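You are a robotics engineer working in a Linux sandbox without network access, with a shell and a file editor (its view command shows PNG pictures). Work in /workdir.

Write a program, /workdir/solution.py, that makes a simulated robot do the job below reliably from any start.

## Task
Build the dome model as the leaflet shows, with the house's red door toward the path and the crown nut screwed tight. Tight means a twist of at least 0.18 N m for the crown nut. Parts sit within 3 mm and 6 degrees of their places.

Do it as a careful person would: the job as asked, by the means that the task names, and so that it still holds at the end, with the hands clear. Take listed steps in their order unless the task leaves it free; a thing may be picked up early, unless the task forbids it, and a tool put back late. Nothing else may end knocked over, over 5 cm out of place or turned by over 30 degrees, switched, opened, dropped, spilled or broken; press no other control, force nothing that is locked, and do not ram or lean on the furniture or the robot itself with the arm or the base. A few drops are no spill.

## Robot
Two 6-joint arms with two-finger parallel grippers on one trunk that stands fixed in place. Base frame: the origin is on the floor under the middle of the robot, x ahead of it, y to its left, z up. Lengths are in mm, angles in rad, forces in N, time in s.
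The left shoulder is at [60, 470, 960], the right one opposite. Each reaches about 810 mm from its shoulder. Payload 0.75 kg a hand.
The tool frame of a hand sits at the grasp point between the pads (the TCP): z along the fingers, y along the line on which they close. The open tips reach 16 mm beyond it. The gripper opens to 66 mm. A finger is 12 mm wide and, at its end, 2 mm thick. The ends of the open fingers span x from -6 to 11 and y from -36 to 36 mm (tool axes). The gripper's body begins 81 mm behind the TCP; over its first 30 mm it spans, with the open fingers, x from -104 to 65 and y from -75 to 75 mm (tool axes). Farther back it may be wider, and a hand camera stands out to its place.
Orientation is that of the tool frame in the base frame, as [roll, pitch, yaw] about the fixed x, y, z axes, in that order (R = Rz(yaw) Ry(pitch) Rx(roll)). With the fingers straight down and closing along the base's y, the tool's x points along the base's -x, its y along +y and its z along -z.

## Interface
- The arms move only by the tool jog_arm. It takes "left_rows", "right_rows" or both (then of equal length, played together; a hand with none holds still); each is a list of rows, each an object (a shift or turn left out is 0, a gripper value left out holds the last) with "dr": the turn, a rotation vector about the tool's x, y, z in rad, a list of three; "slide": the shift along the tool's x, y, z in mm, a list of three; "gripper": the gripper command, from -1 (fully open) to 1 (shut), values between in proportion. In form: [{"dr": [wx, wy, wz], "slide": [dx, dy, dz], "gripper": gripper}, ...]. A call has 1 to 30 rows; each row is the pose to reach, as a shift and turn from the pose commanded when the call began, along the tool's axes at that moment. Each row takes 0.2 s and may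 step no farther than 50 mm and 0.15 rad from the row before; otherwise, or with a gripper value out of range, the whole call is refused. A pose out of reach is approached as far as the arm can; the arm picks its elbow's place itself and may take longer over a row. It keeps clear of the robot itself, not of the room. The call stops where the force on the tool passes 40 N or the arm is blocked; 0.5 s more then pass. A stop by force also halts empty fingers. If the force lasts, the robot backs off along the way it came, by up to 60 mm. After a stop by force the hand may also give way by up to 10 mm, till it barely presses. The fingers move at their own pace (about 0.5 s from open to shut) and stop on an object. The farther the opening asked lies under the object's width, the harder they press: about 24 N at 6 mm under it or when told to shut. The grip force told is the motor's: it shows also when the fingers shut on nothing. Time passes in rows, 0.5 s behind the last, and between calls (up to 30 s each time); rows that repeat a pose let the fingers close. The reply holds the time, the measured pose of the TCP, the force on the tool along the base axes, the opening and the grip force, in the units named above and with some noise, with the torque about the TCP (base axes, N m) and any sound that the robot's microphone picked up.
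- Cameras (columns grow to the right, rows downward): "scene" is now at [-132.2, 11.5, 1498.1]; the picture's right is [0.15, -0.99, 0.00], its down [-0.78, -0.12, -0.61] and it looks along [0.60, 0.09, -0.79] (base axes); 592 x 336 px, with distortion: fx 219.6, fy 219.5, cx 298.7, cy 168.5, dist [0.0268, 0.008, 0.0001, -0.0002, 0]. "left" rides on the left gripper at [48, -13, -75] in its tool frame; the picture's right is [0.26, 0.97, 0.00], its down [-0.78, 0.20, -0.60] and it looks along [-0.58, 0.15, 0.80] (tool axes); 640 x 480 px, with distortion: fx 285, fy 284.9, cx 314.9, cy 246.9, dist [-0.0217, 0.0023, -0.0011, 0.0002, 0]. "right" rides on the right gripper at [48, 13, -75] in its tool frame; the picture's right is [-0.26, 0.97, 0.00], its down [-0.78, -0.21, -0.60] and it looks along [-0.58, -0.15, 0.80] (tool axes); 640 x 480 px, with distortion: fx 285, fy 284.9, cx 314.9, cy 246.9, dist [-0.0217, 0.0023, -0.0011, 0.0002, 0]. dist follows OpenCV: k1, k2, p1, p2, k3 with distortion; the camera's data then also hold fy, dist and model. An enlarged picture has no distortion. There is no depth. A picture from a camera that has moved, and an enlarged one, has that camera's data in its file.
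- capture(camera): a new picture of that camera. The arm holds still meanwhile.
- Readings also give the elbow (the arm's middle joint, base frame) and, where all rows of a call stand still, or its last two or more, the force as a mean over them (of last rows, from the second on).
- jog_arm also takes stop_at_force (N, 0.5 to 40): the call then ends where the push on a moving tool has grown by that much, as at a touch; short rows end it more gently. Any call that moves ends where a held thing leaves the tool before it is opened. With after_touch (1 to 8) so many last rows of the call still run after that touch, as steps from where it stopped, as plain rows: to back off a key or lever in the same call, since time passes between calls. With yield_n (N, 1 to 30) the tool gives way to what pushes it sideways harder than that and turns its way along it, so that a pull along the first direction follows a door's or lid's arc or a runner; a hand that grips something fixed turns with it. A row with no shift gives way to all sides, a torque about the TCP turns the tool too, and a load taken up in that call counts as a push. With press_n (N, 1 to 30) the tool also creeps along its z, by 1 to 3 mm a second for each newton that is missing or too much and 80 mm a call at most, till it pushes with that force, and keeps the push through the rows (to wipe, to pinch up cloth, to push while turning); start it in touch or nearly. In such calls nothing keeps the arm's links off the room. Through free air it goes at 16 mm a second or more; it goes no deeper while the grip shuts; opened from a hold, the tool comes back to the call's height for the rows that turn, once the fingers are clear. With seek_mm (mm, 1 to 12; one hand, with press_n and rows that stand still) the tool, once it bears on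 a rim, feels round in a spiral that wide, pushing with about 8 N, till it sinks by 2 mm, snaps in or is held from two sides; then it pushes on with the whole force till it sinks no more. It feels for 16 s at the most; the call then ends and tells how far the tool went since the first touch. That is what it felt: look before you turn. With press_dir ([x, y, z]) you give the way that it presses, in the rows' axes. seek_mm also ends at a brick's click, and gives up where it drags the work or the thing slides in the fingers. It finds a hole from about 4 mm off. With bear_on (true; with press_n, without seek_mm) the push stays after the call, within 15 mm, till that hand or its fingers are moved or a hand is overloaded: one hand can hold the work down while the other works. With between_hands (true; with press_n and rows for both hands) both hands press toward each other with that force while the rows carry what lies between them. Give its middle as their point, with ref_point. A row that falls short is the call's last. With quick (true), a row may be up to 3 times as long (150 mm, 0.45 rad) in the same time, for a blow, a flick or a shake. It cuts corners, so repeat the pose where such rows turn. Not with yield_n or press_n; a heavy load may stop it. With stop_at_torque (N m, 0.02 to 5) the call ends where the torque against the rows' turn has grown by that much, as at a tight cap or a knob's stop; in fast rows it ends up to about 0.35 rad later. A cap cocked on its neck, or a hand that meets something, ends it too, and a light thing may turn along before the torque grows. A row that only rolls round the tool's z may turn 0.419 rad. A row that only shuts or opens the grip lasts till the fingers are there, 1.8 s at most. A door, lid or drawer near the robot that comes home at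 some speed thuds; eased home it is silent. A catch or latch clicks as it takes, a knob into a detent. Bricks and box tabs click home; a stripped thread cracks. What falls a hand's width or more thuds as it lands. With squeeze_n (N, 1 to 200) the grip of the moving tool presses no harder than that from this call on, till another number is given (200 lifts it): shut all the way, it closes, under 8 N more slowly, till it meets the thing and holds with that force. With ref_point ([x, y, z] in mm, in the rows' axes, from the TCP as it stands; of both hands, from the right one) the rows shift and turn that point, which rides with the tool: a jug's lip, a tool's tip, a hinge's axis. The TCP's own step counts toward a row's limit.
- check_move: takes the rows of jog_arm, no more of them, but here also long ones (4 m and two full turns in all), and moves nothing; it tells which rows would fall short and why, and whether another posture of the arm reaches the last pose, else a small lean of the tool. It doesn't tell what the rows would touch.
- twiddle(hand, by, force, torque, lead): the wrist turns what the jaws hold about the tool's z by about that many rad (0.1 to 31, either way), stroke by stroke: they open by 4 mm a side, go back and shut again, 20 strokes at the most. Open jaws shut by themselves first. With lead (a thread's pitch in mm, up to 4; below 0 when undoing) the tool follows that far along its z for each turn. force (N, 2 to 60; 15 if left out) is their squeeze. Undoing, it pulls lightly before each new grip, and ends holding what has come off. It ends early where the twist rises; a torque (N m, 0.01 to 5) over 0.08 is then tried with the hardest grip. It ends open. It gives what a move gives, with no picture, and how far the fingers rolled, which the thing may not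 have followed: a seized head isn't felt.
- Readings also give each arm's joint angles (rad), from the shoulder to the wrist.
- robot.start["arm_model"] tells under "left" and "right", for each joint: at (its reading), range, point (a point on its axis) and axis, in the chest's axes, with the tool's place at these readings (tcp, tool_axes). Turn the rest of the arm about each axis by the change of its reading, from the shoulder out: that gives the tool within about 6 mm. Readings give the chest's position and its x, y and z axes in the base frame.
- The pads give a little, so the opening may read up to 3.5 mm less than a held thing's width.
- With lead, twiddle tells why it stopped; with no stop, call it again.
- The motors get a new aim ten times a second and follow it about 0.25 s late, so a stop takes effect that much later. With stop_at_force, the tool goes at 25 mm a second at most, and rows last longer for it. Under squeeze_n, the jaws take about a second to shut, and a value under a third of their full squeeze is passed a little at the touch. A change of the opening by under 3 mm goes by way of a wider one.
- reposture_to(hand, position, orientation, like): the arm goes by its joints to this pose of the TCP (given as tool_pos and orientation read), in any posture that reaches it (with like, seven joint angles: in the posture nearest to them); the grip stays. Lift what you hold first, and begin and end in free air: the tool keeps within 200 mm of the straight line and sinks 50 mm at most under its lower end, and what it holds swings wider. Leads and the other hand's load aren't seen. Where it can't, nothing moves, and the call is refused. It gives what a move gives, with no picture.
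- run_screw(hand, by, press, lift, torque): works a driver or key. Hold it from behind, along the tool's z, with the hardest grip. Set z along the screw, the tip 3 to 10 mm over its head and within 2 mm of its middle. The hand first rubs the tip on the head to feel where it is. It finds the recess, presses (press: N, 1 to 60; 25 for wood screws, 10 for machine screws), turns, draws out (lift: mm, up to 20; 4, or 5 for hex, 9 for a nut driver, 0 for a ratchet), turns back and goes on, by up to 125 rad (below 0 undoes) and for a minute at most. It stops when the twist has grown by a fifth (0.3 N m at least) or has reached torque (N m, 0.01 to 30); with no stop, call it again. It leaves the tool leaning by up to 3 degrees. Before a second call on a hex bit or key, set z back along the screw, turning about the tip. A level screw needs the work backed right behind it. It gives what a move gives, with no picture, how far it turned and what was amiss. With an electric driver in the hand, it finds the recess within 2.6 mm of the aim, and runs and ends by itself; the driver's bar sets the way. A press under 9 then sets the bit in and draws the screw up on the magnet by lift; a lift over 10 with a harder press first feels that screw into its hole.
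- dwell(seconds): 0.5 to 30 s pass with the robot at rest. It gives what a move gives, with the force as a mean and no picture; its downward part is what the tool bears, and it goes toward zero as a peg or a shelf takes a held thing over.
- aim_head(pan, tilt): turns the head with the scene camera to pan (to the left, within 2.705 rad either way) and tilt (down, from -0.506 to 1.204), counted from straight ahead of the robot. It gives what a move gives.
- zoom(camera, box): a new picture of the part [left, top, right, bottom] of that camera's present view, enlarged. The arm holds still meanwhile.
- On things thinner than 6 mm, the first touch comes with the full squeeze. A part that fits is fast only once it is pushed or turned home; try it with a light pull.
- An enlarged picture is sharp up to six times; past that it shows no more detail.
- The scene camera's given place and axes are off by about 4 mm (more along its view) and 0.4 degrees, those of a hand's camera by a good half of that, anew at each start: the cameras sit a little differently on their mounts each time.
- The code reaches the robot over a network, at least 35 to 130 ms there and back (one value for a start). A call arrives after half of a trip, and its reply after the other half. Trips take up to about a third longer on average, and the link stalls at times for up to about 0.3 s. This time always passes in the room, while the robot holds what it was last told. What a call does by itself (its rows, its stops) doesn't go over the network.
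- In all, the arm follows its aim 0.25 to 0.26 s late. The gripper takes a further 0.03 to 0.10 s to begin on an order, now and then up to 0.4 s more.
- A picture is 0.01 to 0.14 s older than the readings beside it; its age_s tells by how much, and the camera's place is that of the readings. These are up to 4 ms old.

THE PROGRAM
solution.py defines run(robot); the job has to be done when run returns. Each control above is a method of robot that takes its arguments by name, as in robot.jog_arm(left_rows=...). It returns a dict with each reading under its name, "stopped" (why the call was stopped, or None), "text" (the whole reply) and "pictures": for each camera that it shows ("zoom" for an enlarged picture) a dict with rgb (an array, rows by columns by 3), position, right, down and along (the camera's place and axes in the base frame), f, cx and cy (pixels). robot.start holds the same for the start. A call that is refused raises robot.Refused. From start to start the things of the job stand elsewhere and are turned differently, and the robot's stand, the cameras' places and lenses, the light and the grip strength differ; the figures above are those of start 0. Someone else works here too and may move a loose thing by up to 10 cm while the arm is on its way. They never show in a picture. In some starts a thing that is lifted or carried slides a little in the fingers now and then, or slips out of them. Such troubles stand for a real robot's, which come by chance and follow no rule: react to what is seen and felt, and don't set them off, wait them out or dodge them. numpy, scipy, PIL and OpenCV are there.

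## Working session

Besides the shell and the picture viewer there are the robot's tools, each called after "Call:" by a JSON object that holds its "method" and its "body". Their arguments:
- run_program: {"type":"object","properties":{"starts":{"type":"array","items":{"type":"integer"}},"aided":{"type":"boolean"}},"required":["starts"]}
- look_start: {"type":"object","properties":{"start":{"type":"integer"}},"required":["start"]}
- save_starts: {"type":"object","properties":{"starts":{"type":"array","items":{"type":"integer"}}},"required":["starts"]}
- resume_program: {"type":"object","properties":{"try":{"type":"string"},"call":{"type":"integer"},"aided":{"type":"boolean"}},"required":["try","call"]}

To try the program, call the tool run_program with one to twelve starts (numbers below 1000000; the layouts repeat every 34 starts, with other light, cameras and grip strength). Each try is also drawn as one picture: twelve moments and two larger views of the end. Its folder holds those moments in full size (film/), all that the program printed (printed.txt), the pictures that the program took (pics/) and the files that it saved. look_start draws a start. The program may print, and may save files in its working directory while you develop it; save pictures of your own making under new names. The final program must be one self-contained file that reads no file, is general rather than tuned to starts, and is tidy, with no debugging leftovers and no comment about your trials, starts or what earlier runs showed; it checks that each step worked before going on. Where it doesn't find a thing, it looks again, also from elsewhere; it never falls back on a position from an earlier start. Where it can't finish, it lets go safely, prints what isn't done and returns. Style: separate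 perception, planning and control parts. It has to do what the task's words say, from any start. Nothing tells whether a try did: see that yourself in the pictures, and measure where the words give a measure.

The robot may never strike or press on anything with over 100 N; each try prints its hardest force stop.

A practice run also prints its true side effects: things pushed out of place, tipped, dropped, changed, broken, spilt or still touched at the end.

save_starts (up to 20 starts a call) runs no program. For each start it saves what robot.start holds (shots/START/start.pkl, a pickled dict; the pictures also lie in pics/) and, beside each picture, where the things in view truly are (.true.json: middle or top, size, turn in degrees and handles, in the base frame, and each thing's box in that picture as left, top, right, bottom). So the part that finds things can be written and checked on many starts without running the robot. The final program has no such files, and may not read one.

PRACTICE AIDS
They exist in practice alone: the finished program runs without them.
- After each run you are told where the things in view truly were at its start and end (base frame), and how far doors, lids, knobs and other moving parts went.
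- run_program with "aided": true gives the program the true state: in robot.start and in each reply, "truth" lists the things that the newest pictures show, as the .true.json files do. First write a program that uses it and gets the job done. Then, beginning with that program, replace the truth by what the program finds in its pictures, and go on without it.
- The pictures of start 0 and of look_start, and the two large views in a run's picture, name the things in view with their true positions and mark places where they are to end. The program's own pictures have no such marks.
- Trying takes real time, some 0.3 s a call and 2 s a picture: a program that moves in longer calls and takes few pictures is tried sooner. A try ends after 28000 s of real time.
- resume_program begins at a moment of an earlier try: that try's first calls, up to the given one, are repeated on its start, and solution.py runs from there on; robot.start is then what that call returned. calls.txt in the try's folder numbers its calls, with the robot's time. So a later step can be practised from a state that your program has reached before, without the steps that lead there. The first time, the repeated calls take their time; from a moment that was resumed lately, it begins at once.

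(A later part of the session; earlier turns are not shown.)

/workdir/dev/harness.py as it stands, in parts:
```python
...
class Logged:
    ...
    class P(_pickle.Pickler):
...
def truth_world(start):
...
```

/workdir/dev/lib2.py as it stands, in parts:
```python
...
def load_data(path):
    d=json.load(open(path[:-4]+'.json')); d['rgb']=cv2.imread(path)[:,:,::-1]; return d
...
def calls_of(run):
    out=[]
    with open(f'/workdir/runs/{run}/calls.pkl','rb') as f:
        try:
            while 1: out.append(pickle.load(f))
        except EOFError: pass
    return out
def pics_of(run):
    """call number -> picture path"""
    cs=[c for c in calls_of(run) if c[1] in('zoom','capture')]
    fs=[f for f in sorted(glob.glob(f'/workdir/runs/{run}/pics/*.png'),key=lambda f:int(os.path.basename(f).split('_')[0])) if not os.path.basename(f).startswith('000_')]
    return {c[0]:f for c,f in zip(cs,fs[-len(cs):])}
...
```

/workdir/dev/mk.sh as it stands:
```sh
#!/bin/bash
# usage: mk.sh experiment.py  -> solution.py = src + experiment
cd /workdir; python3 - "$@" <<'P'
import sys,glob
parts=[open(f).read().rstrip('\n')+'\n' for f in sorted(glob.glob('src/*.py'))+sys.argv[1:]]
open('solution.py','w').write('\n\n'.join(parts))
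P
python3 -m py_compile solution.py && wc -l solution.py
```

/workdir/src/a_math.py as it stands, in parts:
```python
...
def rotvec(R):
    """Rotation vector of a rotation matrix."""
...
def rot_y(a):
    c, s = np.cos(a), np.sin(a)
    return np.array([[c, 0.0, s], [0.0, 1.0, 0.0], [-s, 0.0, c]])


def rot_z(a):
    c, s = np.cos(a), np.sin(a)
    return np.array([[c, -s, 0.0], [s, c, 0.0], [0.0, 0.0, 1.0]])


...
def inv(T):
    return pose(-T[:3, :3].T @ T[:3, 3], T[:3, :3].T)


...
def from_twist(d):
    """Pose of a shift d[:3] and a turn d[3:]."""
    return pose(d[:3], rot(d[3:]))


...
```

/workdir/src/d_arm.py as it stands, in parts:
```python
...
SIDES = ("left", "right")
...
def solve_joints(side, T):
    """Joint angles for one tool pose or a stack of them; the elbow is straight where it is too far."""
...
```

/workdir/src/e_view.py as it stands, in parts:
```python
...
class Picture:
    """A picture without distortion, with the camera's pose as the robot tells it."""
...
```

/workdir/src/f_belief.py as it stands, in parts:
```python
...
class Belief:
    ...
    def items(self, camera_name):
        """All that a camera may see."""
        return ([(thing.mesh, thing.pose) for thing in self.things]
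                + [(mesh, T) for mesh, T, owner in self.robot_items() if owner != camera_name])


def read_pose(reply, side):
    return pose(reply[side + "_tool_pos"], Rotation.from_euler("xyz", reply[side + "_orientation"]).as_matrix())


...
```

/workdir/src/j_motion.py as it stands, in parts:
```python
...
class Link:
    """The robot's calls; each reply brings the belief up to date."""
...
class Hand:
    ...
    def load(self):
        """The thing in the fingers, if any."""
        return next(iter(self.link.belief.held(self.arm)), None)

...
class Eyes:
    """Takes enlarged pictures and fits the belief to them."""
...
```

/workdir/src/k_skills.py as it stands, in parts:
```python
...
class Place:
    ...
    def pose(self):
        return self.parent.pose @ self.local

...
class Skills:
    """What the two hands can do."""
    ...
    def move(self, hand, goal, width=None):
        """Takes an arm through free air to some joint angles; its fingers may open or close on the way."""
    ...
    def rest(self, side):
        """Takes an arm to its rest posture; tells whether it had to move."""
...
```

View /workdir/start0/pics/000_scene.png

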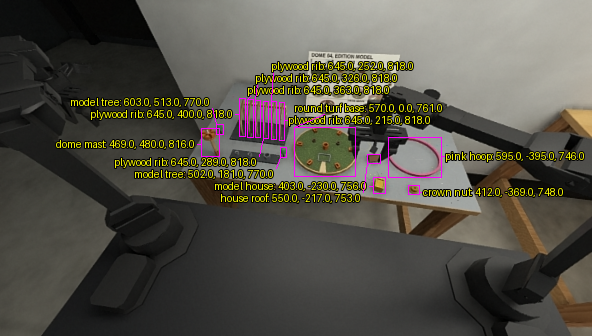

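```bash
cd /workdir; ls runs/016_start8 runs/016_start8/film; cut -c1-220 runs/016_start8/printed.txt | sed -n 1,140p
```

```text
runs/016_start8:
calls.pkl
calls.txt
ck_126.pkl
ck_169.pkl
ck_41.pkl
ck_67.pkl
ck_96.pkl
film
film.png
looks.pkl
ov_0005.jpg
ov_0007.jpg
ov_0010.jpg
ov_0015.jpg
ov_0018.jpg
ov_0021.jpg
ov_0023.jpg
ov_0024.jpg
ov_0030.jpg
ov_0031.jpg
ov_0033.jpg
ov_0034.jpg
ov_0036.jpg
ov_0037.jpg
ov_0040.jpg
ov_0041.jpg
ov_0044.jpg
ov_0047.jpg
ov_0051.jpg
ov_0053.jpg
ov_0055.jpg
ov_0057.jpg
ov_0058.jpg
ov_0062.jpg
ov_0063.jpg
ov_0066.jpg
ov_0067.jpg
ov_0069.jpg
ov_0072.jpg
ov_0079.jpg
ov_0082.jpg
ov_0084.jpg
ov_0086.jpg
ov_0087.jpg
ov_0091.jpg
ov_0092.jpg
ov_0095.jpg
ov_0096.jpg
ov_0098.jpg
ov_0101.jpg
ov_0105.jpg
ov_0107.jpg
ov_0109.jpg
ov_0111.jpg
ov_0112.jpg
ov_0118.jpg
ov_0119.jpg
ov_0121.jpg
ov_0122.jpg
ov_0125.jpg
ov_0126.jpg
ov_0129.jpg
ov_0132.jpg
ov_0136.jpg
ov_0140.jpg
ov_0142.jpg
ov_0144.jpg
ov_0145.jpg
ov_0155.jpg
ov_0156.jpg
ov_0158.jpg
ov_0159.jpg
ov_0161.jpg
ov_0162.jpg
ov_0164.jpg
ov_0165.jpg
ov_0168.jpg
ov_0169.jpg
pics
printed.txt
solution.py

runs/016_start8/film:
00_0s.png
01_16s.png
02_31s.png
03_51s.png
04_68s.png
05_84s.png
06_104s.png
07_117s.png
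08_144s.png
09_183s.png
10_214s.png
11_239s.png
   [5] look scene: base:0.56/297 rack:0.57/240 hoop:0.70/118 mast:0.62/57 house:0.71/29 rib:0.58/28 rib:0.55/27 rib:0.55/26 rib:0.52/26 rib:0.60/25 rib:0.57/25 roof:0.78/25 nut:0.73/15 tree:0.48/13 cam [-0.33  2.72 -2.39
===== house
route 0.4398282126168296 0 right [ 0.  0. 24.] 34.0
   [7] look right: hoop:0.65/106 house:0.73/56 cam [ 0.11  0.64  2.39 -0.53  0.09 -1.34]
   [10] look right: house:0.75/86 cam [ 0.06 -0.8   0.32 -0.03  0.06  0.01]
   home_in [ 0.37  1.45 -2.07 -0.23  0.44  0.17] 1.045415287737991
   home_in [ 0.83 -0.21  0.9  -0.2  -0.19 -0.05] 0.45250788714347756
   grip 33.2 34.0 30.9
   [15] look right: house:0.73/89 cam [-0.08 -0.44  0.19  0.    0.04  0.02]
   in hand [ 0.28  0.19 -0.81 -0.39 -0.39 -0.02]
   [18] look right: base:0.68/281 house:0.66/85 cam [-0.68  1.15  2.7  -0.38  0.98 -0.48]
   [21] look left: base:0.59/268 hoop:0.78/70 house:0.68/45 cam [ 0.49 -0.11 -0.87 -0.88  1.9   0.42]
   [23] look right: base:0.70/267 house:0.65/87 cam [ 0.53  0.13  0.17 -0.06 -0.07  0.04]
   [24] look left: base:0.47/251 house:0.60/185 cam [ 0.08 -0.02  1.67 -0.   -0.03  0.02]
   home_in [ 2.04 -0.11  0.23 -0.31 -0.02  0.08] 1.87650632277823
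   home_in [-1.73  0.35 -1.04  0.07  0.07 -0.1 ] 2.2113781155241004
   home_in [-0.19  0.39 -0.65 -0.01 -0.15 -0.  ] 0.8458459068207392
   foot [-0.64 -0.41  8.15] doubt 0.7555908850277926
   foot [-2.36  0.14  5.22] [-2.1, -6.3, 7.1]
   foot [-3.    0.94  5.05] [-5.4, -11.7, 12.3]
   [30] look right: base:0.61/258 house:0.61/86 cam [ 0.17  0.69  0.07 -0.04 -0.07  0.04]
   [31] look left: base:0.48/271 house:0.58/181 cam [ 0.16  0.68  1.17 -0.01 -0.01 -0.02]
   seen foot [-2.12  1.13  4.91] (5.336016151265052, 1.1275069143190595) [-5.4, -11.7, 12.3]
   [33] look right: base:0.63/256 house:0.63/85 cam [ 0.12  0.6   0.09 -0.02 -0.02  0.01]
   [34] look left: base:0.49/268 house:0.56/184 cam [ 0.34  0.76  1.06 -0.01  0.01 -0.01]
   seen foot [-2.39  1.3   5.03] (5.517058777347703, 1.587824378719392) [-0.6, -3.8, 13.0]
   [36] look right: base:0.68/242 house:0.63/85 cam [-0.01  0.22 -0.08 -0.01  0.    0.  ]
   [37] look left: base:0.48/276 house:0.72/144 cam [ 0.26  0.8   1.1   0.   -0.02 -0.01]
   seen foot [ 0.25 -0.13  0.3 ] (0.7034470536371803, 1.346766367359345) [1.0, 1.3, 8.8]
   [40] look right: base:0.66/246 house:0.71/102 cam [-0.04  0.29 -0.14 -0.04 -0.02 -0.01]
   [41] look left: base:0.62/259 house:0.74/90 cam [ 0.52  0.81  0.99 -0.02  0.01 -0.01]
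   placed [ 0.43 -0.04 -0.03 -0.05 -0.14 -0.2 ] (0.3874638068877304, 0.2535206888209269)
== checkpoint 41 house
===== roof
route 0.4848569232305708 0 left [ 0.  0. 16.] 50.0
   [44] look left: hoop:0.77/81 roof:0.62/66 base:0.69/43 nut:0.72/43 cam [-0.75  0.39  2.23 -0.46  0.11 -0.09]
   [47] look left: roof:0.59/105 cam [-0.09  0.99  0.64  0.01 -0.02 -0.01]
   home_in [ 0.96 -0.38 -0.8   0.04 -0.27 -0.15] 0.3923890066342377
   grip 48.8 50.0 31.2
   [51] look left: roof:0.77/92 cam [-0.12  0.66  0.78 -0.01 -0.01 -0.  ]
   in hand [ 0.07  0.25 -0.56 -0.29  0.05  0.19]
   [53] look left: base:0.70/271 roof:0.61/94 cam [-2.38  1.02 -0.28 -0.32  0.03 -0.45]
   [55] look right: base:0.64/272 rack:0.59/151 roof:0.66/32 tree:0.75/30 house:0.60/26 rib:0.32/23 tree:0.71/23 mast:0.56/20 cam [ 0.17 -0.5  -0.98  0.04  0.41  0.08]
   [57] look left: base:0.67/254 roof:0.60/94 house:0.70/88 cam [-0.39  0.32 -0.09 -0.06 -0.03 -0.05]
   [58] look right: base:0.43/269 roof:0.54/146 house:0.65/71 cam [ 0.08 -0.18 -0.55  0.07 -0.1   0.1 ]
   home_in [ 0.49 -0.16 -0.2  -0.23 -0.08  0.24] 0.5258164592425782
   foot [ 0.   -0.47  9.57] doubt 0.47340483164868996
   foot [1.01 0.01 1.14] [1.1, -1.0, 2.7]
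   foot [ 0.94 -0.22 -0.96] [-1.8, 2.1, 4.7]
   [62] look left: base:0.66/257 roof:0.66/92 house:0.69/86 cam [-0.23  0.44  0.05 -0.05 -0.05 -0.02]
   [63] look right: base:0.41/248 roof:0.73/154 house:0.52/41 cam [ 0.31 -0.13 -0.14  0.01 -0.   -0.  ]
   seen foot [ 0.57 -0.25 -0.15] (0.6778000489583423, 0.3543625017658495) [-1.8, 2.1, 4.7]
   [66] look left: base:0.68/229 house:0.70/92 roof:0.75/82 cam [-0.03  0.47 -0.11 -0.   -0.04 -0.  ]
   [67] look right: base:0.64/270 roof:0.73/114 house:0.71/26 cam [-0.3   0.35  0.12  0.02 -0.    0.01]
   placed [-0.55  0.43 -0.28  0.16  0.14 -0.  ] (0.7083080729845874, 0.21254508347172021)
== checkpoint 67 roof
===== tree0
route 0.05274928303343585 0 left [ 0.  0. 41.] 26.0
   [69] look left: rack:0.61/290 base:0.42/144 rib:0.27/69 rib:0.69/53 rib:0.61/37 rib:0.64/32 rib:0.33/31 tree:0.62/28 rib:0.62/21 cam [ 0.34 -0.47  0.38  0.31  0.05 -0.09]
   [72] look left: tree:0.67/53 cam [-0.21  0.33  0.28  0.06  0.01 -0.  ]
   home_in [-3.43 -0.11 -2.15  0.14 -0.87  0.24] 1.4260972806537697
   home_in [ 4.81 -0.72  2.66 -0.    0.75 -0.25] 1.970815982256775
   home_in [ 0.61  1.56  1.16 -0.32  0.17  0.15] 1.0774865205022064
   grip 24.8 26.0 31.2
   [79] look left: tree:0.55/51 cam [-0.35  0.72  0.   -0.02 -0.02 -0.  ]
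   in hand [-0.89  0.07 -0.16  0.35  0.02  0.78]
   [82] look left: base:0.66/293 tree:0.71/47 cam [ 0.76  0.78  0.09  0.17  0.04 -0.06]
   [84] look right: base:0.57/299 rack:0.55/59 nut:0.75/54 house:0.54/31 roof:0.69/30 tree:0.59/29 tree:0.41/20 mast:0.38/14 rib:0.29/12 cam [ 0.59  0.39  0.29 -0.   -0.11 -0.29]
   [86] look left: base:0.69/279 tree:0.72/44 cam [ 0.14  0.35  0.78 -0.06 -0.05 -0.03]
   [87] look right: base:0.69/243 tree:0.58/119 cam [ 0.34  0.21  0.1   0.06 -0.07  0.03]
   home_in [ 0.2  -0.72 -0.52 -0.14 -0.36  0.01] 0.6535747841671595
   foot [-0.45  0.38 15.03] doubt 0.49488853560998075
   foot [-0.21  0.24 10.74] [-7.8, 6.5, 9.6]
   foot [1.58 1.11 0.09] [-3.8, 2.2, 10.7]
   [91] look left: base:0.71/277 tree:0.58/40 cam [-0.21  0.78  0.49 -0.01 -0.02 -0.02]
   [92] look right: base:0.68/231 tree:0.41/85 cam [ 0.16  0.26 -0.15 -0.    0.   -0.02]
   seen foot [-0.13 -0.22  0.92] (1.9891207275619047, 3.851712917773021) [-3.8, 2.2, 10.7]
   [95] look left: base:0.69/275 tree:0.62/55 cam [-0.44  0.53  0.46 -0.01 -0.01 -0.01]
   [96] look right: base:0.72/240 tree:0.50/84 cam [ 0.15  0.27 -0.36 -0.    0.01  0.01]
   placed [-0.02  0.1   0.66  0.01 -0.08 -0.04] (0.6675648471602973, 0.09318471369318508)
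== checkpoint 96 tree0
===== tree1
route 0.05793648412615644 0 left [ 0.  0. 41.] 26.0
   [98] look left: rack:0.59/263 base:0.55/186 rib:0.31/55 rib:0.70/24 tree:0.63/20 rib:0.46/13 cam [-0.19  0.22 -0.1   0.01 -0.06 -0.11]
   [101] look left: tree:0.53/44 cam [ 0.03 -0.01  0.2   0.04 -0.   -0.01]
   home_in [-0.48 -0.46  0.87  0.09  0.15 -0.04] 0.4294940904002704
   grip 24.8 26.0 30.8
   [105] look left: tree:0.65/39 cam [ 0.    0.62 -0.06 -0.01 -0.01  0.  ]
   in hand [-0.67 -0.6   0.17  0.29  0.06  0.53]
   [107] look left: base:0.59/256 tree:0.63/37 cam [ 0.58  0.37 -0.12  0.13  0.07 -0.02]
   [109] look right: base:0.60/278 rack:0.46/121 roof:0.74/38 tree:0.48/30 house:0.54/24 tree:0.70/20 mast:0.49/14 cam [ 0.65  0.28 -0.3   0.07  0.04 -0.02]
   [111] look left: base:0.57/264 tree:0.64/35 cam [-0.26  0.6   0.1   0.02 -0.01 -0.  ]
   [112] look right: base:0.66/228 tree:0.62/110 cam [ 0.54  0.23 -0.14  0.02 -0.04 -0.  ]
   home_in [ 0.89 -0.77  1.48  0.23  0.07  0.24] 1.4480652191962726
   home_in [-1.57 -0.52 -0.07  0.02  0.08  0.26] 1.79999435558547
   home_in [-0.17  0.83 -0.08  0.02 -0.02 -0.15] 0.9429928362393692
   foot [ 0.82 -0.21 15.42] doubt 0.6449156623905382
   foot [ 0.62  0.57 11.95] [-2.2, 2.1, 9.0]
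   foot [-0.08  4.4   1.22] [0.3, 1.0, 11.2]
   [118] look left: base:0.59/261 tree:0.50/38 cam [ 0.15  0.61  0.29 -0.02 -0.01  0.01]
   [119] look right: base:0.68/226 tree:0.50/83 cam [ 0.2   0.42 -0.19  0.02 -0.01 -0.02]
   seen foot [-0.49 -1.04  2.13] (3.5432455999003767, 7.577167686864417) [0.3, 1.0, 11.2]
   [121] look left: base:0.59/264 tree:0.55/38 cam [-0.12  0.58  0.18 -0.03 -0.    0.01]
   [122] look right: base:0.68/231 tree:0.48/81 cam [ 0.26  0.52 -0.23  0.    0.01 -0.01]
   seen foot [-0.45 -1.02  1.28] (3.2284963519326797, 7.632004592995201) [-8.2, 8.6, 16.0]
   [125] look left: base:0.58/263 tree:0.60/45 cam [ 0.14  0.24  0.09 -0.01  0.05  0.04]
   [126] look right: base:0.70/234 tree:0.52/85 cam [ 0.68  0.24  0.04 -0.03 -0.02  0.02]
   placed [-0.04  0.57  0.6   0.74  0.12 -0.03] (0.6234228621267485, 0.7531985735808548)
== checkpoint 126 tree1
===== mast
route 0.2671896434732033 0 left [ 0.  0. 55.] 13.8
   [129] look left: rack:0.52/262 base:0.44/149 mast:0.51/125 rib:0.39/28 rib:0.45/20 house:0.28/20 rib:0.57/13 rib:0.58/8 cam [ 0.03 -0.44 -0.21  0.33 -0.09  0.01]
   [132] look left: mast:0.47/178 cam [-0.08  0.43  0.64 -0.01 -0.   -0.01]
   home_in [-0.3  -0.05  0.04  0.25  0.07 -0.14] 0.11641627027006507
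   grip 12.6 13.8 30.7
   [136] look left: mast:0.48/105 cam [-0.02  0.31  0.82 -0.    0.    0.01]
   in hand [ 0.61 -0.08  0.13 -0.36 -0.47  0.84]
   [140] look left: base:0.73/200 mast:0.55/108 cam [-0.15  1.29  0.45 -0.14 -0.06 -0.05]
   [142] look right: base:0.65/292 rack:0.56/158 mast:0.50/87 roof:0.67/28 tree:0.57/27 tree:0.40/23 nut:0.73/21 house:0.50/20 rib:0.44/17 cam [-1.09 -0.48 -0.54  0.08  0.08 -0.1 ]
   [144] look left: base:0.71/238 mast:0.51/109 cam [-0.04  0.57  0.09  0.01  0.01  0.01]
   [145] look right: base:0.60/250 mast:0.52/175 cam [-0.44  0.26  0.22  0.02  0.01  0.01]
   home_in [ 0.14 -0.3  -1.41  0.08 -0.12 -0.05] 1.1998115476693711
   home_in [ 1.23  0.74 -1.42  0.27 -0.23  0.03] 1.8369562065200638
   home_in [ 1.49  1.16  2.76 -0.49  0.31  0.34] 2.203420728488398
   home_in [-2.43 -2.01 -0.6   0.59 -0.14 -0.14] 3.2850785513612117
   home_in [ 1.37  1.39 -0.97 -0.39  0.26  0.04] 2.8034385813560996
   home_in [-0.05 -0.81 -0.79  0.06 -0.3   0.01] 1.0079783907703286
   foot [ 0.82 -0.49 26.67] doubt 0.8473952923365604
   foot [ 0.51  0.15 20.54] [-2.4, 5.8, 4.6]
   foot [-1.47  3.89  4.59] [-2.1, 3.4, 8.8]
   [155] look left: base:0.67/279 mast:0.38/91 cam [-0.76  0.53  0.   -0.03  0.01 -0.07]
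   [156] look right: base:0.53/228 mast:0.52/143 cam [ 0.    0.53  0.23 -0.01  0.03 -0.01]
   seen foot [ 0.27 -0.49  5.98] (7.1463519551151515, 3.549356419448638) [-2.1, 3.4, 8.8]
   [158] look left: base:0.67/278 mast:0.38/92 cam [-0.04  0.33 -0.16  0.01  0.01 -0.04]
   [159] look right: base:0.54/229 mast:0.50/134 cam [-0.    0.56  0.12  0.01  0.01 -0.  ]
   seen foot [ 0.26 -0.47  4.17] (5.725400305246907, 3.486149825403643) [-4.9, 7.4, 10.7]
   [161] look left: base:0.63/285 mast:0.38/90 cam [ 0.02  0.31  0.1  -0.    0.01 -0.04]
   [162] look right: base:0.53/225 mast:0.49/132 cam [ 0.14  0.51  0.18 -0.    0.01  0.  ]
   seen foot [ 0.29 -0.5   1.92] (4.528753170912062, 3.6162564186980286) [-11.6, 13.3, 16.7]
   [164] look left: base:0.61/283 mast:0.38/86 cam [-0.25  0.44  0.11 -0.01  0.   -0.04]
```

```bash
cd /workdir/dev && cat > jlog.py <<'E'
from lib2 import *
def joint_log(run,first=None):
    """per jog call: side, list of commanded joints per row, measured joints"""
    aim={} if first is None else dict(first); out=[]
    for n,name,a,r,dt in calls_of(run):
        if name=='reposture_to':
            aim[a['hand']]=pose(a['position'],Rotation.from_euler('xyz',a['orientation']).as_matrix())
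            s=a['hand']; out.append((n,s,solve_joints(s,aim[s])[None],solve_joints(s,read_pose(r,s)),r,a))
        if name=='jog_arm':
            for s in SIDES:
                if s+'_rows' in a and s in aim:
                    Ts=np.array([aim[s]@from_twist(np.r_[w.get('slide',[0,0,0]),w.get('dr',[0,0,0])]) for w in a[s+'_rows']])
                    aim[s]=Ts[-1]; out.append((n,s,solve_joints(s,Ts),solve_joints(s,read_pose(r,s)),r,a))
                    if r['stopped']: del aim[s]
    return out
if __name__=='__main__':
    np.set_printoptions(precision=1,suppress=True,linewidth=200,formatter={'float':lambda x:f'{x:6.1f}'})
    last={}
    for n,s,qc,qm,r,a in joint_log(sys.argv[1]):
        if s in last and int(sys.argv[2])<=n<=int(sys.argv[3]):
            print(n,s[0],f'{len(qc):2d}','dcmd',1e3*(qc[-1]-last[s][0]),'dmeas',1e3*(qm-last[s][1]),'m-c',1e3*(qm-qc[-1]),r.get('sound',''))
        last[s]=qc[-1],qm
E
python3 jlog.py 016_start8 22 32; echo; python3 jlog.py 016_start8 69 92;echo; python3 jlog.py 016_start8 110 122; echo; python3 jlog.py 016_start8 143 162; python3 - <<'E'
from lib2 import *
cs=calls_of('016_start8')
print(cs[23][1],cs[23][3].keys()); print(cs[23][3]['text'][:600]); print(cs[28][3]['text'])
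print(set(k for c in cs for k in c[3]))
E
```

```text
22 r  2 dcmd [ -12.3   23.6   31.1   50.4  -12.8  -51.2] dmeas [ -11.1   27.1   24.2   37.2  -10.1  -44.7] m-c [   2.1    7.7   -1.3  -14.9    2.7   10.4] 
25 r  1 dcmd [   9.2   26.0  -26.8   21.5  -14.0  -17.0] dmeas [   0.6   25.8   -8.7   34.4  -10.5  -33.1] m-c [  -6.5    7.5   16.8   -2.0    6.2   -5.7] 
26 r  5 dcmd [   3.4   -0.0   -4.2  -10.5   -3.5   14.3] dmeas [   7.1    3.7  -14.2  -22.8   -2.5   31.7] m-c [  -2.8   11.2    6.8  -14.3    7.3   11.7] 
27 r  5 dcmd [  -2.9   -3.3    8.6   10.0   -1.3  -14.2] dmeas [  -2.5   -2.5    9.9   17.2   -3.9  -21.0] m-c [  -2.4   12.1    8.1   -7.1    4.6    5.0] 
28 r  4 dcmd [   0.0   17.4   -0.5   20.1  -11.4  -23.7] dmeas [   1.0    7.8    0.1   21.3  -13.0  -27.5] m-c [  -1.4    2.5    8.7   -5.9    3.0    1.1] 
29 r  3 dcmd [  -0.0   14.3   -1.2   16.3   -8.7  -19.1] dmeas [  -1.4    2.5   -1.8   10.2   -1.3  -12.5] m-c [  -2.9   -9.3    8.0  -12.0   10.4    7.7] 
32 r  3 dcmd [  -0.9   -6.3   24.9   24.4  -11.5  -28.9] dmeas [  -0.7   -2.2   11.5   34.9  -14.9  -29.4] m-c [  -2.7   -5.1   -5.4   -1.6    7.0    7.2] 

70 l  3 dcmd [ -17.1  124.3   19.7   18.3 -153.9  -23.6] dmeas [ -11.2  118.1   18.7   12.0 -150.3  -17.4] m-c [   7.9   -2.8    8.6   -6.6    2.8   12.4] 
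71 l  2 dcmd [  -0.2   58.2   -0.6    2.8  -54.0   -4.8] dmeas [  -5.5   61.6    1.2    7.3  -62.4  -13.7] m-c [   2.6    0.6   10.3   -2.2   -5.6    3.5] 
73 l  2 dcmd [   8.2   59.4   -2.7   13.0  -59.2  -10.4] dmeas [   2.7   65.5   -2.5   13.8  -49.1  -16.1] m-c [  -2.9    6.7   10.6   -1.4    4.4   -2.2] 
74 l  5 dcmd [   1.0   -5.3   -0.5   -1.2   -8.2    5.9] dmeas [   3.6  -10.7   -7.7    0.4  -10.1   12.1] m-c [  -0.3    1.3    3.3    0.2    2.6    4.0] 
75 l  5 dcmd [  -2.3    4.3    6.5   -1.5    0.9   -5.0] dmeas [  -3.8    1.4    7.6  -12.2    0.4   -0.2] m-c [  -1.9   -1.7    4.4  -10.4    2.1    8.8] 
76 l  5 dcmd [   1.2    3.1   -0.3    9.4    0.6   -4.8] dmeas [  -0.1    6.3   -0.8   17.7    1.8  -12.5] m-c [  -3.2    1.5    3.8   -2.1    3.3    1.0] 
77 l  1 dcmd [   0.0    0.0    0.0    0.0    0.0    0.0] dmeas [   0.8    1.8    0.7    3.5   -4.5    1.5] m-c [  -2.4    3.4    4.6    1.4   -1.1    2.5] 
78 l  7 dcmd [   0.6 -126.5  -36.0  -13.2  133.1   18.3] dmeas [   1.9 -104.8  -22.1  -13.2  126.7   18.9] m-c [  -1.1   25.1   18.5    1.4   -7.5    3.1] 
80 r 25 dcmd [-940.7 -1117.6  311.5 -1599.1  525.9 -1297.5] dmeas [-938.3 -1104.4  299.5 -1591.5  520.4 -1299.2] m-c [  -0.6   16.6    1.3    1.1   -6.9   -2.3] 
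81 l 18 dcmd [-375.5  582.7 -1090.6  -39.0  533.0  110.8] dmeas [-373.0  557.2 -1074.9  -39.2  524.1  102.5] m-c [   1.4   -0.4   34.2    1.1  -16.5   -5.3] 
83 r 24 dcmd [ 874.7  959.5 -111.9 1367.9 -787.6 -1434.6] dmeas [ 875.6  944.7  -96.8 1359.3 -781.3 -1426.6] m-c [   0.3    1.8   16.5   -7.4   -0.6    5.7] 
85 l  2 dcmd [   6.0   23.6   22.6  -12.2  -41.7   15.6] dmeas [  -0.4   21.8    5.8   -7.9  -31.2   13.7] m-c [  -5.0   -2.3   17.5    5.4   -6.0   -7.1] 
88 l  2 dcmd [   0.1   12.5   34.4   12.2  -55.7   -0.1] dmeas [   2.6   19.3   22.9    2.9  -44.3    3.9] m-c [  -2.5    4.5    5.9   -3.9    5.4   -3.1] 
89 l  4 dcmd [   0.0   12.4    7.8    0.4  -20.1   -0.9] dmeas [  -0.5    8.1   -0.8    0.2   -5.3   -0.7] m-c [  -3.0    0.3   -2.7   -4.2   20.2   -3.0] 
90 l  5 dcmd [  -0.0   18.6    8.9    0.6  -27.5   -1.2] dmeas [  -0.3   19.2    1.0   -1.7  -24.2   -0.2] m-c [  -3.3    0.9  -10.6   -6.5   23.5   -2.0] 

110 l  2 dcmd [  -1.0   21.6   24.5    7.6  -42.2    0.4] dmeas [   1.1   19.6   10.1   -0.3  -36.9    7.3] m-c [   3.5    8.4    0.6   -6.4    2.7    6.0] 
113 l  2 dcmd [  -0.0   12.9   32.7   -8.4  -58.0  -46.4] dmeas [  -0.4   12.8   27.8    2.4  -53.8  -49.6] m-c [   3.2    8.4   -4.3    4.3    6.9    2.8] 
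114 l  5 dcmd [   0.2    0.2    4.5   -4.1   -3.3    5.8] dmeas [   1.4   -5.5   16.1   -4.2  -10.4    2.9] m-c [   4.4    2.6    7.3    4.1   -0.2   -0.0] 
115 l  5 dcmd [  -1.1    5.2  -10.0   -0.2    6.1    3.1] dmeas [  -2.9    5.3  -10.0    0.2    6.5    4.2] m-c [   2.5    2.8    7.3    4.5    0.3    1.0] 
116 l  4 dcmd [   0.0   14.1    6.8    0.2  -20.9   -0.5] dmeas [   0.7    6.4    0.9   -1.2   -9.2   -0.9] m-c [   3.3   -4.9    1.4    3.1   12.0    0.5] 
117 l  5 dcmd [   0.0   22.9    8.6    0.3  -31.5   -0.7] dmeas [   0.3   20.1    2.1    0.4  -34.3   -0.6] m-c [   3.6   -7.7   -5.1    3.2    9.2    0.7] 
120 l  2 dcmd [  -2.7   10.8  -12.8   -0.0    2.0   -2.7] dmeas [   0.5    4.0   -2.7    0.2    0.7    0.4] m-c [   6.8  -14.6    5.0    3.4    7.9    3.7] 

143 l  2 dcmd [  13.6   28.1   28.4    9.8  -22.5  -12.0] dmeas [  10.7   28.8   27.4    9.4  -24.6   -7.0] m-c [  -4.3    1.5    7.2   -2.7   -0.6   -3.1] 
146 l  2 dcmd [  -7.8   36.0  -30.5   18.1    1.0  -46.2] dmeas [  -0.0   38.9  -21.1   15.9   -0.4  -41.7] m-c [   3.5    4.5   16.7   -5.0   -2.1    1.4] 
147 l  5 dcmd [  -2.6   -2.5    2.8    2.2    1.2   -4.3] dmeas [  -0.0    2.2   -9.3  -11.4    4.4   11.7] m-c [   6.1    9.2    4.5  -18.6    1.1   17.4] 
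148 l  5 dcmd [  -2.6   -4.5   11.2   12.6   -2.7  -14.8] dmeas [  -6.0  -13.0   18.5   23.1   -5.7  -29.5] m-c [   2.7    0.6   11.9   -8.1   -1.9    2.7] 
149 l  5 dcmd [   2.8    7.3   -5.5   -8.1    2.5   11.8] dmeas [   1.4   11.4   -4.1  -13.7   10.8   14.4] m-c [   1.3    4.8   13.3  -13.7    6.4    5.2] 
150 l  5 dcmd [   1.5   -3.0   -1.9    4.3   -7.2   -1.0] dmeas [   3.8   -1.4   -4.7   15.2  -13.4   -7.5] m-c [   3.6    6.4   10.5   -2.7    0.2   -1.2] 
151 l  5 dcmd [  -1.9   -1.7    2.3   -9.4    4.9    5.7] dmeas [   1.2   -2.2    1.9  -17.4    2.4   14.1] m-c [   6.7    5.9   10.2  -10.7   -2.3    7.1] 
152 l  5 dcmd [  -2.9    0.3    0.5    6.3    2.8   -6.9] dmeas [  -6.6    0.8    4.1   16.0    4.6  -19.6] m-c [   3.0    6.5   13.7   -1.1   -0.5   -5.6] 
153 l  4 dcmd [   0.0   20.2    1.9   21.0   -5.6  -29.9] dmeas [   0.3   15.8   -1.1   17.0   -3.3  -16.9] m-c [   3.3    2.0   10.8   -5.1    1.9    7.4] 
154 l  8 dcmd [   0.0   52.6    0.8   52.1  -11.7  -73.6] dmeas [   5.1   42.2    0.1   63.4  -11.0  -77.3] m-c [   8.4   -8.3   10.1    6.2    2.7    3.7] 
157 l  2 dcmd [   4.2    9.5   -5.1    6.9   -3.6   -5.4] dmeas [  -1.1    6.0   -1.6    6.0    1.4   -3.8] m-c [   3.2  -11.8   13.6    5.3    7.7    5.3] 
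160 l  2 dcmd [   4.1    9.5   -5.2    6.8   -3.5   -5.3] dmeas [  -0.4    6.3   -2.9    0.3   -0.6    2.6] m-c [  -1.3  -15.0   16.0   -1.2   10.6   13.3] 
zoom dict_keys(['stopped', 'text', '4.52 times; it has an f, cx and cy of its own'])
4.52 times; it has an f, cx and cy of its own
clock: 49.0
left_tool_pos: [360.0, 218.0, 865.1]
left_orientation: [2.979, 0.583, 1.264]
left_contact_force: [-0.2, 0.0, 2.2]
left_ft_torque: [0.02, 0.06, -0.09]
left_width: 66.0
left_grip_force: 0.1
left_joint angles: [0.431, 0.206, 0.0, 2.149, 0.887, 0.733, -2.061]
left_elbow: [169.0, 420.0, 1240.9]
right_tool_pos: [359.4, 94.3, 798.2]
right_orientation: [-3.105, -0.733, 1.527]
right_contact_force: [-5.4, -11.7, 12.3]
right_ft_torque: [-0.08, 0.23, 0.31]
right_width: 33.2
right_grip_force: 31.4
right_joint angles: [0.96, 0.885, 0.0, 1.239, 0.848, 0.548, 1.923]
right_elbow: [214.9, -249.1, 1104.2]
right joints allow a turn about the tool's z of: [1.047, -4.887]
chest position: [-0.0, -0.2, 959.9]
chest axes: [[1.0, 0.0, 0.0002], [0.0, 1.0, 0.0003], [-0.0002, -0.0003, 1.0]]
head pan, tilt: [0.305, 0.881]
{'left_orientation', 'right_orientation', 'left_ft_torque', "left joints allow a turn about the tool's z of", 'left_width', 'head pan, tilt', 'stopped', "right joints allow a turn about the tool's z of", '1.79 times; it has an f, cx and cy of its own', '2.83 times; it has an f, cx and cy of its own', '1.78 times; it has an f, cx and cy of its own', 'right_width', '4.52 times; it has an f, cx and cy of its own', 'left_tool_pos', '0.96 times; it has an f, cx and cy of its own', 'clock', 'left_contact_force', 'left_elbow', '1.76 times; it has an f, cx and cy of its own', '4.50 times; it has an f, cx and cy of its own', 'right_ft_torque', '2.87 times; it has an f, cx and cy of its own', 'right_elbow',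 '1.36 times; it has an f, cx and cy of its own', '2.66 times; it has an f, cx and cy of its own', '4.69 times; it has an f, cx and cy of its own', '1.19 times; it has an f, cx and cy of its own', 'right_contact_force', 'chest position', '1.20 times; it has an f, cx and cy of its own', '3.79 times; it has an f, cx and cy of its own', 'text', 'right_mean force', '1.67 times; it has an f, cx and cy of its own', 'right_joint angles', '4.42 times; it has an f, cx and cy of its own', '2.85 times; it has an f, cx and cy of its own', '1.21 times; it has an f, cx and cy of its own', '1.96 times; it has an f, cx and cy of its own', '1.06 times; it has an f, cx and cy of its own', '2.77 times; it has an f, cx and cy of its own', '5.96 times; it has an f, cx and cy of its own', '4.49 times; it has an f, cx and cy of its own', 'left_mean force', 'left_joint angles', 'right_grip_force', '4.46 times; it has an f, cx and cy of its own', '2.86 times; it has an f, cx and cy of its own', 'left_grip_force', 'right_tool_pos', 'chest axes'}
```

```bash
cd /workdir/dev && python3 - <<'E'
from lib2 import *
np.set_printoptions(precision=1,suppress=True,linewidth=200,formatter={'float':lambda x:f'{x:6.1f}'})
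cs=calls_of('016_start8'); P=pics_of('016_start8')
st=pickle.load(open('/workdir/shots/8/start.pkl','rb'))
for s,lo,hi in (('left',20,41),('right',84,96)):
  mount=inv(read_pose(st,s))@Picture(st['pictures'][s]).told
  for n,name,a,r,dt in cs[lo-1:hi]:
    if name=='jog_arm':
        q=solve_joints(s,read_pose(r,s)); j=np.delete(r[s+'_joint angles'],2)
        print(n,r[s+'_tool_pos'],r[s+'_orientation'],r[s+'_joint angles'],1e3*(q-j))
        T=read_pose(r,s)
    elif a['camera']==s:
        told=Picture(load_data(P[n])).told; print('   pic',n,told[:3,3],'minus',told[:3,3]-(T@mount)[:3,3])
E
```

```text
20 [361.3, 218.0, 866.9] [2.974, 0.583, 1.26] [0.429, 0.204, 0.0, 2.145, 0.885, 0.735, -2.061] [-858.4    0.1   -1.0 -1769.4    1.0 4121.5]
   pic 21 [ 361.4  300.3  900.5] minus [   0.2   -1.3    0.0]
22 [361.1, 217.8, 866.5] [2.976, 0.585, 1.262] [0.431, 0.206, 0.0, 2.145, 0.887, 0.733, -2.061] [-860.2   -0.4   -0.7 -1774.5    3.5 4122.9]
   pic 24 [ 361.2  300.3  900.2] minus [   0.2   -1.1    0.2]
25 [360.9, 217.9, 865.8] [2.976, 0.583, 1.262] [0.431, 0.206, 0.0, 2.147, 0.887, 0.733, -2.061] [-861.2    0.4   -1.5 -1773.7    0.9 4122.8]
26 [360.6, 218.0, 865.5] [2.977, 0.583, 1.264] [0.431, 0.206, 0.0, 2.147, 0.887, 0.733, -2.061] [-861.4    0.2   -0.0 -1774.6   -0.3 4122.3]
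27 [360.4, 218.1, 865.3] [2.977, 0.583, 1.264] [0.431, 0.206, 0.0, 2.147, 0.887, 0.733, -2.061] [-861.4    0.2    1.0 -1775.4   -0.9 4123.5]
28 [360.1, 218.0, 865.3] [2.977, 0.583, 1.264] [0.431, 0.206, 0.0, 2.149, 0.887, 0.733, -2.061] [-862.0   -0.4   -0.1 -1775.8   -1.5 4123.4]
29 [360.0, 218.0, 865.1] [2.979, 0.583, 1.264] [0.431, 0.206, 0.0, 2.149, 0.887, 0.733, -2.061] [-861.9    0.7   -1.1 -1774.5    0.3 4122.5]
   pic 31 [ 360.2  300.4  899.2] minus [   0.3   -1.2    0.4]
32 [359.8, 218.0, 864.9] [2.979, 0.583, 1.265] [0.431, 0.206, 0.0, 2.149, 0.887, 0.733, -2.061] [-862.3    0.5    0.1 -1775.7   -1.1 4122.8]
   pic 34 [ 360.0  300.4  899.0] minus [   0.4   -1.2    0.4]
35 [359.7, 218.1, 864.7] [2.979, 0.583, 1.265] [0.431, 0.208, 0.0, 2.149, 0.887, 0.733, -2.061] [-862.2   -1.4    0.8 -1776.4   -1.6 4123.9]
   pic 37 [ 359.9  300.4  898.9] minus [   0.4   -1.3    0.5]
38 [359.5, 218.1, 864.6] [2.981, 0.583, 1.265] [0.431, 0.208, 0.0, 2.149, 0.887, 0.733, -2.061] [-862.1   -0.7    0.1 -1774.8    0.3 4122.7]
39 [359.4, 218.1, 864.4] [2.981, 0.583, 1.265] [0.431, 0.208, 0.0, 2.15, 0.888, 0.731, -2.061] [-862.3   -0.5   -0.4 -1776.6    1.7 4123.6]
   pic 41 [ 359.9  300.5  898.5] minus [   0.5   -1.1    0.4]
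   pic 84 [ 394.6 -169.2  870.1] minus [  10.3 -465.5  -31.6]
85 [429.7, -88.2, 852.0] [2.351, 0.682, -2.505] [0.511, 0.621, 0.0, 1.716, 1.375, 0.887, -1.419] [   0.7    0.5    0.1    1.8   -0.3    0.1]
   pic 87 [ 394.8 -169.1  870.1] minus [  -0.2    0.4    0.4]
88 [429.9, -88.1, 852.0] [2.351, 0.682, -2.505] [0.511, 0.621, 0.0, 1.716, 1.375, 0.887, -1.419] [   0.7    1.1   -0.9    1.4   -0.2    0.8]
89 [430.0, -88.0, 852.0] [2.351, 0.682, -2.505] [0.513, 0.621, 0.0, 1.716, 1.375, 0.887, -1.419] [  -1.2    1.4   -1.6    1.2   -0.2    1.2]
90 [429.9, -87.5, 851.8] [2.353, 0.682, -2.505] [0.513, 0.623, 0.0, 1.714, 1.375, 0.887, -1.419] [   0.5   -0.8    0.7    1.8   -3.4    1.7]
   pic 92 [ 395.1 -168.7  870.0] minus [  -0.0   -0.0    0.4]
93 [430.0, -87.4, 851.8] [2.353, 0.682, -2.505] [0.513, 0.623, 0.0, 1.714, 1.375, 0.885, -1.419] [   0.5   -0.5    0.0    1.6   -1.3    2.1]
94 [430.1, -87.3, 851.7] [2.353, 0.682, -2.505] [0.513, 0.623, 0.0, 1.714, 1.375, 0.885, -1.419] [   0.6    0.1   -0.6    1.6   -1.4    2.2]
   pic 96 [ 395.2 -168.8  869.8] minus [  -0.1   -0.3    0.3]
```

```bash
cd /workdir && cat > ex/e4.py <<'E'
def run(robot):
    robot=Logged(robot)
    start=robot.start; B=truth_world(start); L=Link(robot,B,start); E=Eyes(L,{k:Picture(v) for k,v in start['pictures'].items()}); S=Skills(L,E)
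    h=S.hands['left']; S.rest('right')
    T=pose((430,60,960),rot_z(-0.6)@rot_y(-0.8)@np.diag([-1.,1,-1]))
    S.move(h,solve_joints('left',T))
    def go(shifts,turn=(0,0,0),tag=''):
        R=h.aim[:3,:3]
        rows=[{'slide':(R.T@np.array(s,float)).tolist(),'dr':list(map(float,turn))} for s in shifts]
        r=robot.jog_arm(left_rows=rows); h.aim=h.aim@from_twist(np.r_[rows[-1]['slide'],turn])
        M=read_pose(r,'left'); print(tag,r['clock'],'err',M[:3,3]-h.aim[:3,3],1e3*rotvec(inv(h.aim)@M),'q',1e3*(solve_joints('left',M)-solve_joints('left',h.aim)),flush=True)
    up=[(0,0,15),(0,0,15),(0,0,10),(0,0,5),(0,0,0)]
    for k in range(6): go(up,tag='A')
    for k in range(6): go(up,(0.001*(-1)**k,0,0),'B')
    for ax in range(3):
        for sg in (1,-1):
            for k in range(8): go([(0,0,0)],np.eye(3)[ax]*0.003*sg,f'C{ax}{sg:+d}')
    for d in ((0,0,-1),(0,0,1),(.66,.75,0),(-.66,-.75,0),(.75,-.66,0),(-.75,.66,0)):
        for k in range(10): go([d],tag=f'D{d}')
    go(up,tag='A')
    for k in range(5):
        r=robot.dwell(seconds=4); M=read_pose(r,'left'); print('dwell',r['clock'],M[:3,3]-h.aim[:3,3],1e3*(solve_joints('left',M)-solve_joints('left',h.aim)))
    r=robot.capture(camera='left'); print(r['text']); print({k:v for k,v in r['pictures']['left'].items() if k!='rgb'})
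    r=robot.zoom(camera='left',box=[100,100,300,250]); print(r['text']); print({k:v for k,v in r['pictures']['zoom'].items() if k!='rgb'})
E
dev/mk.sh dev/harness.py ex/e4.py; cd dev; python3 - <<'E'
from lib2 import *
for s in range(10):
    st=pickle.load(open(f'/workdir/shots/{s}/start.pkl','rb'))
    print(s,[ (inv(read_pose(st,k))@Picture(st['pictures'][k]).told)[:3,3] for k in SIDES], rotvec(inv(read_pose(st,'left'))@Picture(st['pictures']['left']).told))
E
```

```text
2092 solution.py
0 [array([ 48.642, -12.641, -75.529]), array([ 48.131,  12.82 , -75.537])] [-0.544 -0.42   1.266]
1 [array([ 48.276, -12.835, -75.448]), array([ 47.757,  12.419, -75.583])] [-0.542 -0.419  1.266]
2 [array([ 48.339, -13.553, -75.508]), array([ 47.906,  12.197, -75.324])] [-0.543 -0.418  1.265]
3 [array([ 46.595, -13.058, -75.475]), array([ 47.51 ,  12.142, -75.601])] [-0.543 -0.418  1.261]
4 [array([ 47.202, -13.533, -75.242]), array([ 47.806,  12.274, -75.16 ])] [-0.544 -0.418  1.265]
5 [array([ 47.061, -12.773, -75.315]), array([ 47.533,  12.167, -75.561])] [-0.544 -0.419  1.266]
6 [array([ 48.366, -13.381, -75.435]), array([ 47.957,  12.452, -75.348])] [-0.544 -0.419  1.263]
7 [array([ 48.376, -12.022, -75.442]), array([ 47.878,  12.768, -75.164])] [-0.543 -0.418  1.263]
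8 [array([ 47.933, -13.33 , -75.098]), array([ 47.981,  12.448, -75.253])] [-0.545 -0.419  1.264]
9 [array([ 47.22 , -13.409, -75.477]), array([ 47.932,  12.321, -75.433])] [-0.544 -0.417  1.265]
```

Call:
{"method": "run_program", "body": {"starts": [8]}}

```text
start 8: the program ran to its end; ended at 141 s after 132 calls; force stops 0; side effects: none; picture: runs/017_start8/film.png
truly, at the start (base frame, mm): plywood rib middle [495.0, 500.0, 818.0], turned 180.0 degrees; plywood rib middle [495.0, 463.0, 818.0], turned 180.0 degrees; plywood rib middle [495.0, 426.0, 818.0], turned 180.0 degrees; plywood rib middle [495.0, 389.0, 818.0], turned 180.0 degrees; plywood rib middle [495.0, 352.0, 818.0], turned 180.0 degrees; plywood rib middle [495.0, 315.0, 818.0], turned 180.0 degrees; model tree middle [403.0, 308.0, 770.0], turned -65.0 degrees; model tree middle [311.0, 322.0, 779.0], turned -115.0 degrees; dome mast middle [353.0, 566.0, 816.0], turned 150.0 degrees; model house middle [359.0, -291.0, 756.0], turned 33.0 degrees; house roof middle [333.0, -127.0, 753.0], turned 17.0 degrees; pink hoop middle [555.0, -284.0, 746.0], turned 77.0 degrees; crown nut middle [525.0, -104.0, 748.0], turned 13.0 degrees; round turf base middle [420.0, 100.0, 761.0], turned -90.0 degrees; leaflet middle [744.0, 128.0, 873.0], turned -83.0 degrees
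truly, at the end (base frame, mm): plywood rib middle [495.0, 500.0, 818.0], turned 180.0 degrees; plywood rib middle [495.0, 463.0, 818.0], turned 180.0 degrees; plywood rib middle [495.0, 426.0, 818.0], turned 180.0 degrees; plywood rib middle [495.0, 389.0, 818.0], turned 180.0 degrees; plywood rib middle [495.0, 352.0, 818.0], turned 180.0 degrees; plywood rib middle [495.0, 315.0, 818.0], turned 180.0 degrees; model tree middle [403.0, 308.0, 770.0], turned -65.0 degrees; model tree middle [311.0, 322.0, 779.0], turned -115.0 degrees; dome mast middle [353.0, 566.0, 816.0], turned 150.0 degrees; model house middle [359.0, -291.0, 756.0], turned 33.0 degrees; house roof middle [333.0, -127.0, 753.0], turned 17.0 degrees; pink hoop middle [555.0, -284.0, 746.0], turned 77.0 degrees; crown nut middle [525.0, -104.0, 748.0], turned 13.0 degrees; round turf base middle [420.0, 100.0, 761.0], turned -90.0 degrees; leaflet middle [744.0, 128.0, 873.0], turned -83.0 degrees
.59 -8.59] [-4.59 17.03  4.46] q [-1.31  1.89 19.75  8.01 -1.92 -8.54]
D(0.75, -0.66, 0) 106.5 err [-3.19  3.15 -7.99] [-1.72 19.03  7.24] q [-0.35  1.98 16.31 -6.17 -0.12  8.7 ]
D(0.75, -0.66, 0) 107.3 err [-3.04  2.71 -7.79] [-3.16 19.03  5.85] q [-1.34  3.22 13.62 -4.04  2.57  4.95]
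D(0.75, -0.66, 0) 108.1 err [-3.09  2.27 -8.59] [-3.16 19.03  5.85] q [-2.07  5.27 13.36 -0.85  1.42  1.14]
D(-0.75, 0.66, 0) 108.9 err [-2.24  1.51 -8.49] [-2.6  19.03  4.44] q [-1.31  8.36  8.2  -5.48  2.4   4.96]
D(-0.75, 0.66, 0) 109.7 err [-1.49  0.85 -8.49] [-4.6  19.03  4.46] q [-1.75 11.64  3.13 -3.54  5.48  3.26]
D(-0.75, 0.66, 0) 110.5 err [-0.44  0.39 -8.49] [-5.31 17.02  3.76] q [-0.96 14.37 -0.03 -0.44  4.48  0.36]
D(-0.75, 0.66, 0) 111.2 err [ -0.59   1.13 -10.59] [-6.6  22.02  4.49] q [-0.25 16.58  1.73 -2.69  5.32  2.77]
D(-0.75, 0.66, 0) 112.0 err [  0.16   0.97 -11.29] [-6.6  22.02  4.49] q [ 0.94 19.33  0.1  -2.85  3.79  3.5 ]
D(-0.75, 0.66, 0) 112.8 err [  0.31   1.21 -12.99] [-9.05 26.02  3.12] q [ 0.88 22.72 -0.91 -2.43  6.39  1.15]
D(-0.75, 0.66, 0) 113.6 err [  0.26   1.35 -14.59] [-9.05 27.02  3.12] q [ 1.1  24.87  1.26  1.02  3.41 -2.81]
D(-0.75, 0.66, 0) 114.4 err [  0.51   1.79 -16.19] [-10.34  31.02   3.86] q [ 2.04 27.68  0.85 -1.86  4.7   0.7 ]
D(-0.75, 0.66, 0) 115.2 err [  0.76   1.03 -16.39] [-9.62 31.01  4.55] q [ 1.74 30.09 -2.07 -3.46  4.77  2.77]
D(-0.75, 0.66, 0) 116.0 err [  0.11   2.47 -18.49] [-11.63  35.01   4.6 ] q [ 2.11 29.89  4.12  0.32  3.87 -1.75]
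A 117.6 err [-0.09  2.17 -6.69] [-6.19 15.02  0.98] q [ 1.72  8.17  4.25 -1.62  3.89  0.91]
dwell 122.2 [-0.59  2.27 -7.69] [ 0.85  8.96  5.69 -0.12  4.31 -0.18]
dwell 126.8 [-0.89  2.37 -8.29] [ 0.95  9.3   6.33 -3.81  4.35  3.78]
dwell 131.4 [-1.19  2.47 -8.79] [-0.4   9.63  7.7   3.73  5.05 -4.47]
dwell 136.0 [-1.39  2.37 -9.09] [-0.07 10.05  7.11 -3.03  5.43  3.42]
dwell 140.6 [-1.59  2.27 -9.39] [-0.6  10.37  7.74 -1.11  4.92  1.08]
taken
{'position': array([348.4,  99. , 973.9]), 'right': array([ 0.4 ,  0.9 , -0.18]), 'down': array([0.21, 0.1 , 0.97]), 'along': array([ 0.89, -0.43, -0.15]), 'f': 285.0, 'cx': 314.9, 'cy': 246.9, 'fy': 284.9, 'dist': array([-0.02,  0.  , -0.  ,  0.  ,  0.  ]), 'model': 'radial', 'age_s': 0.018}
3.14 times; it has an f, cx and cy of its own
{'position': array([348.4,  99. , 973.9]), 'right': array([ 0.4 ,  0.9 , -0.18]), 'down': array([0.21, 0.1 , 0.97]), 'along': array([ 0.89, -0.43, -0.15]), 'f': 895.9, 'cx': 686.7, 'cy': 469.0, 'age_s': 0.042}
```

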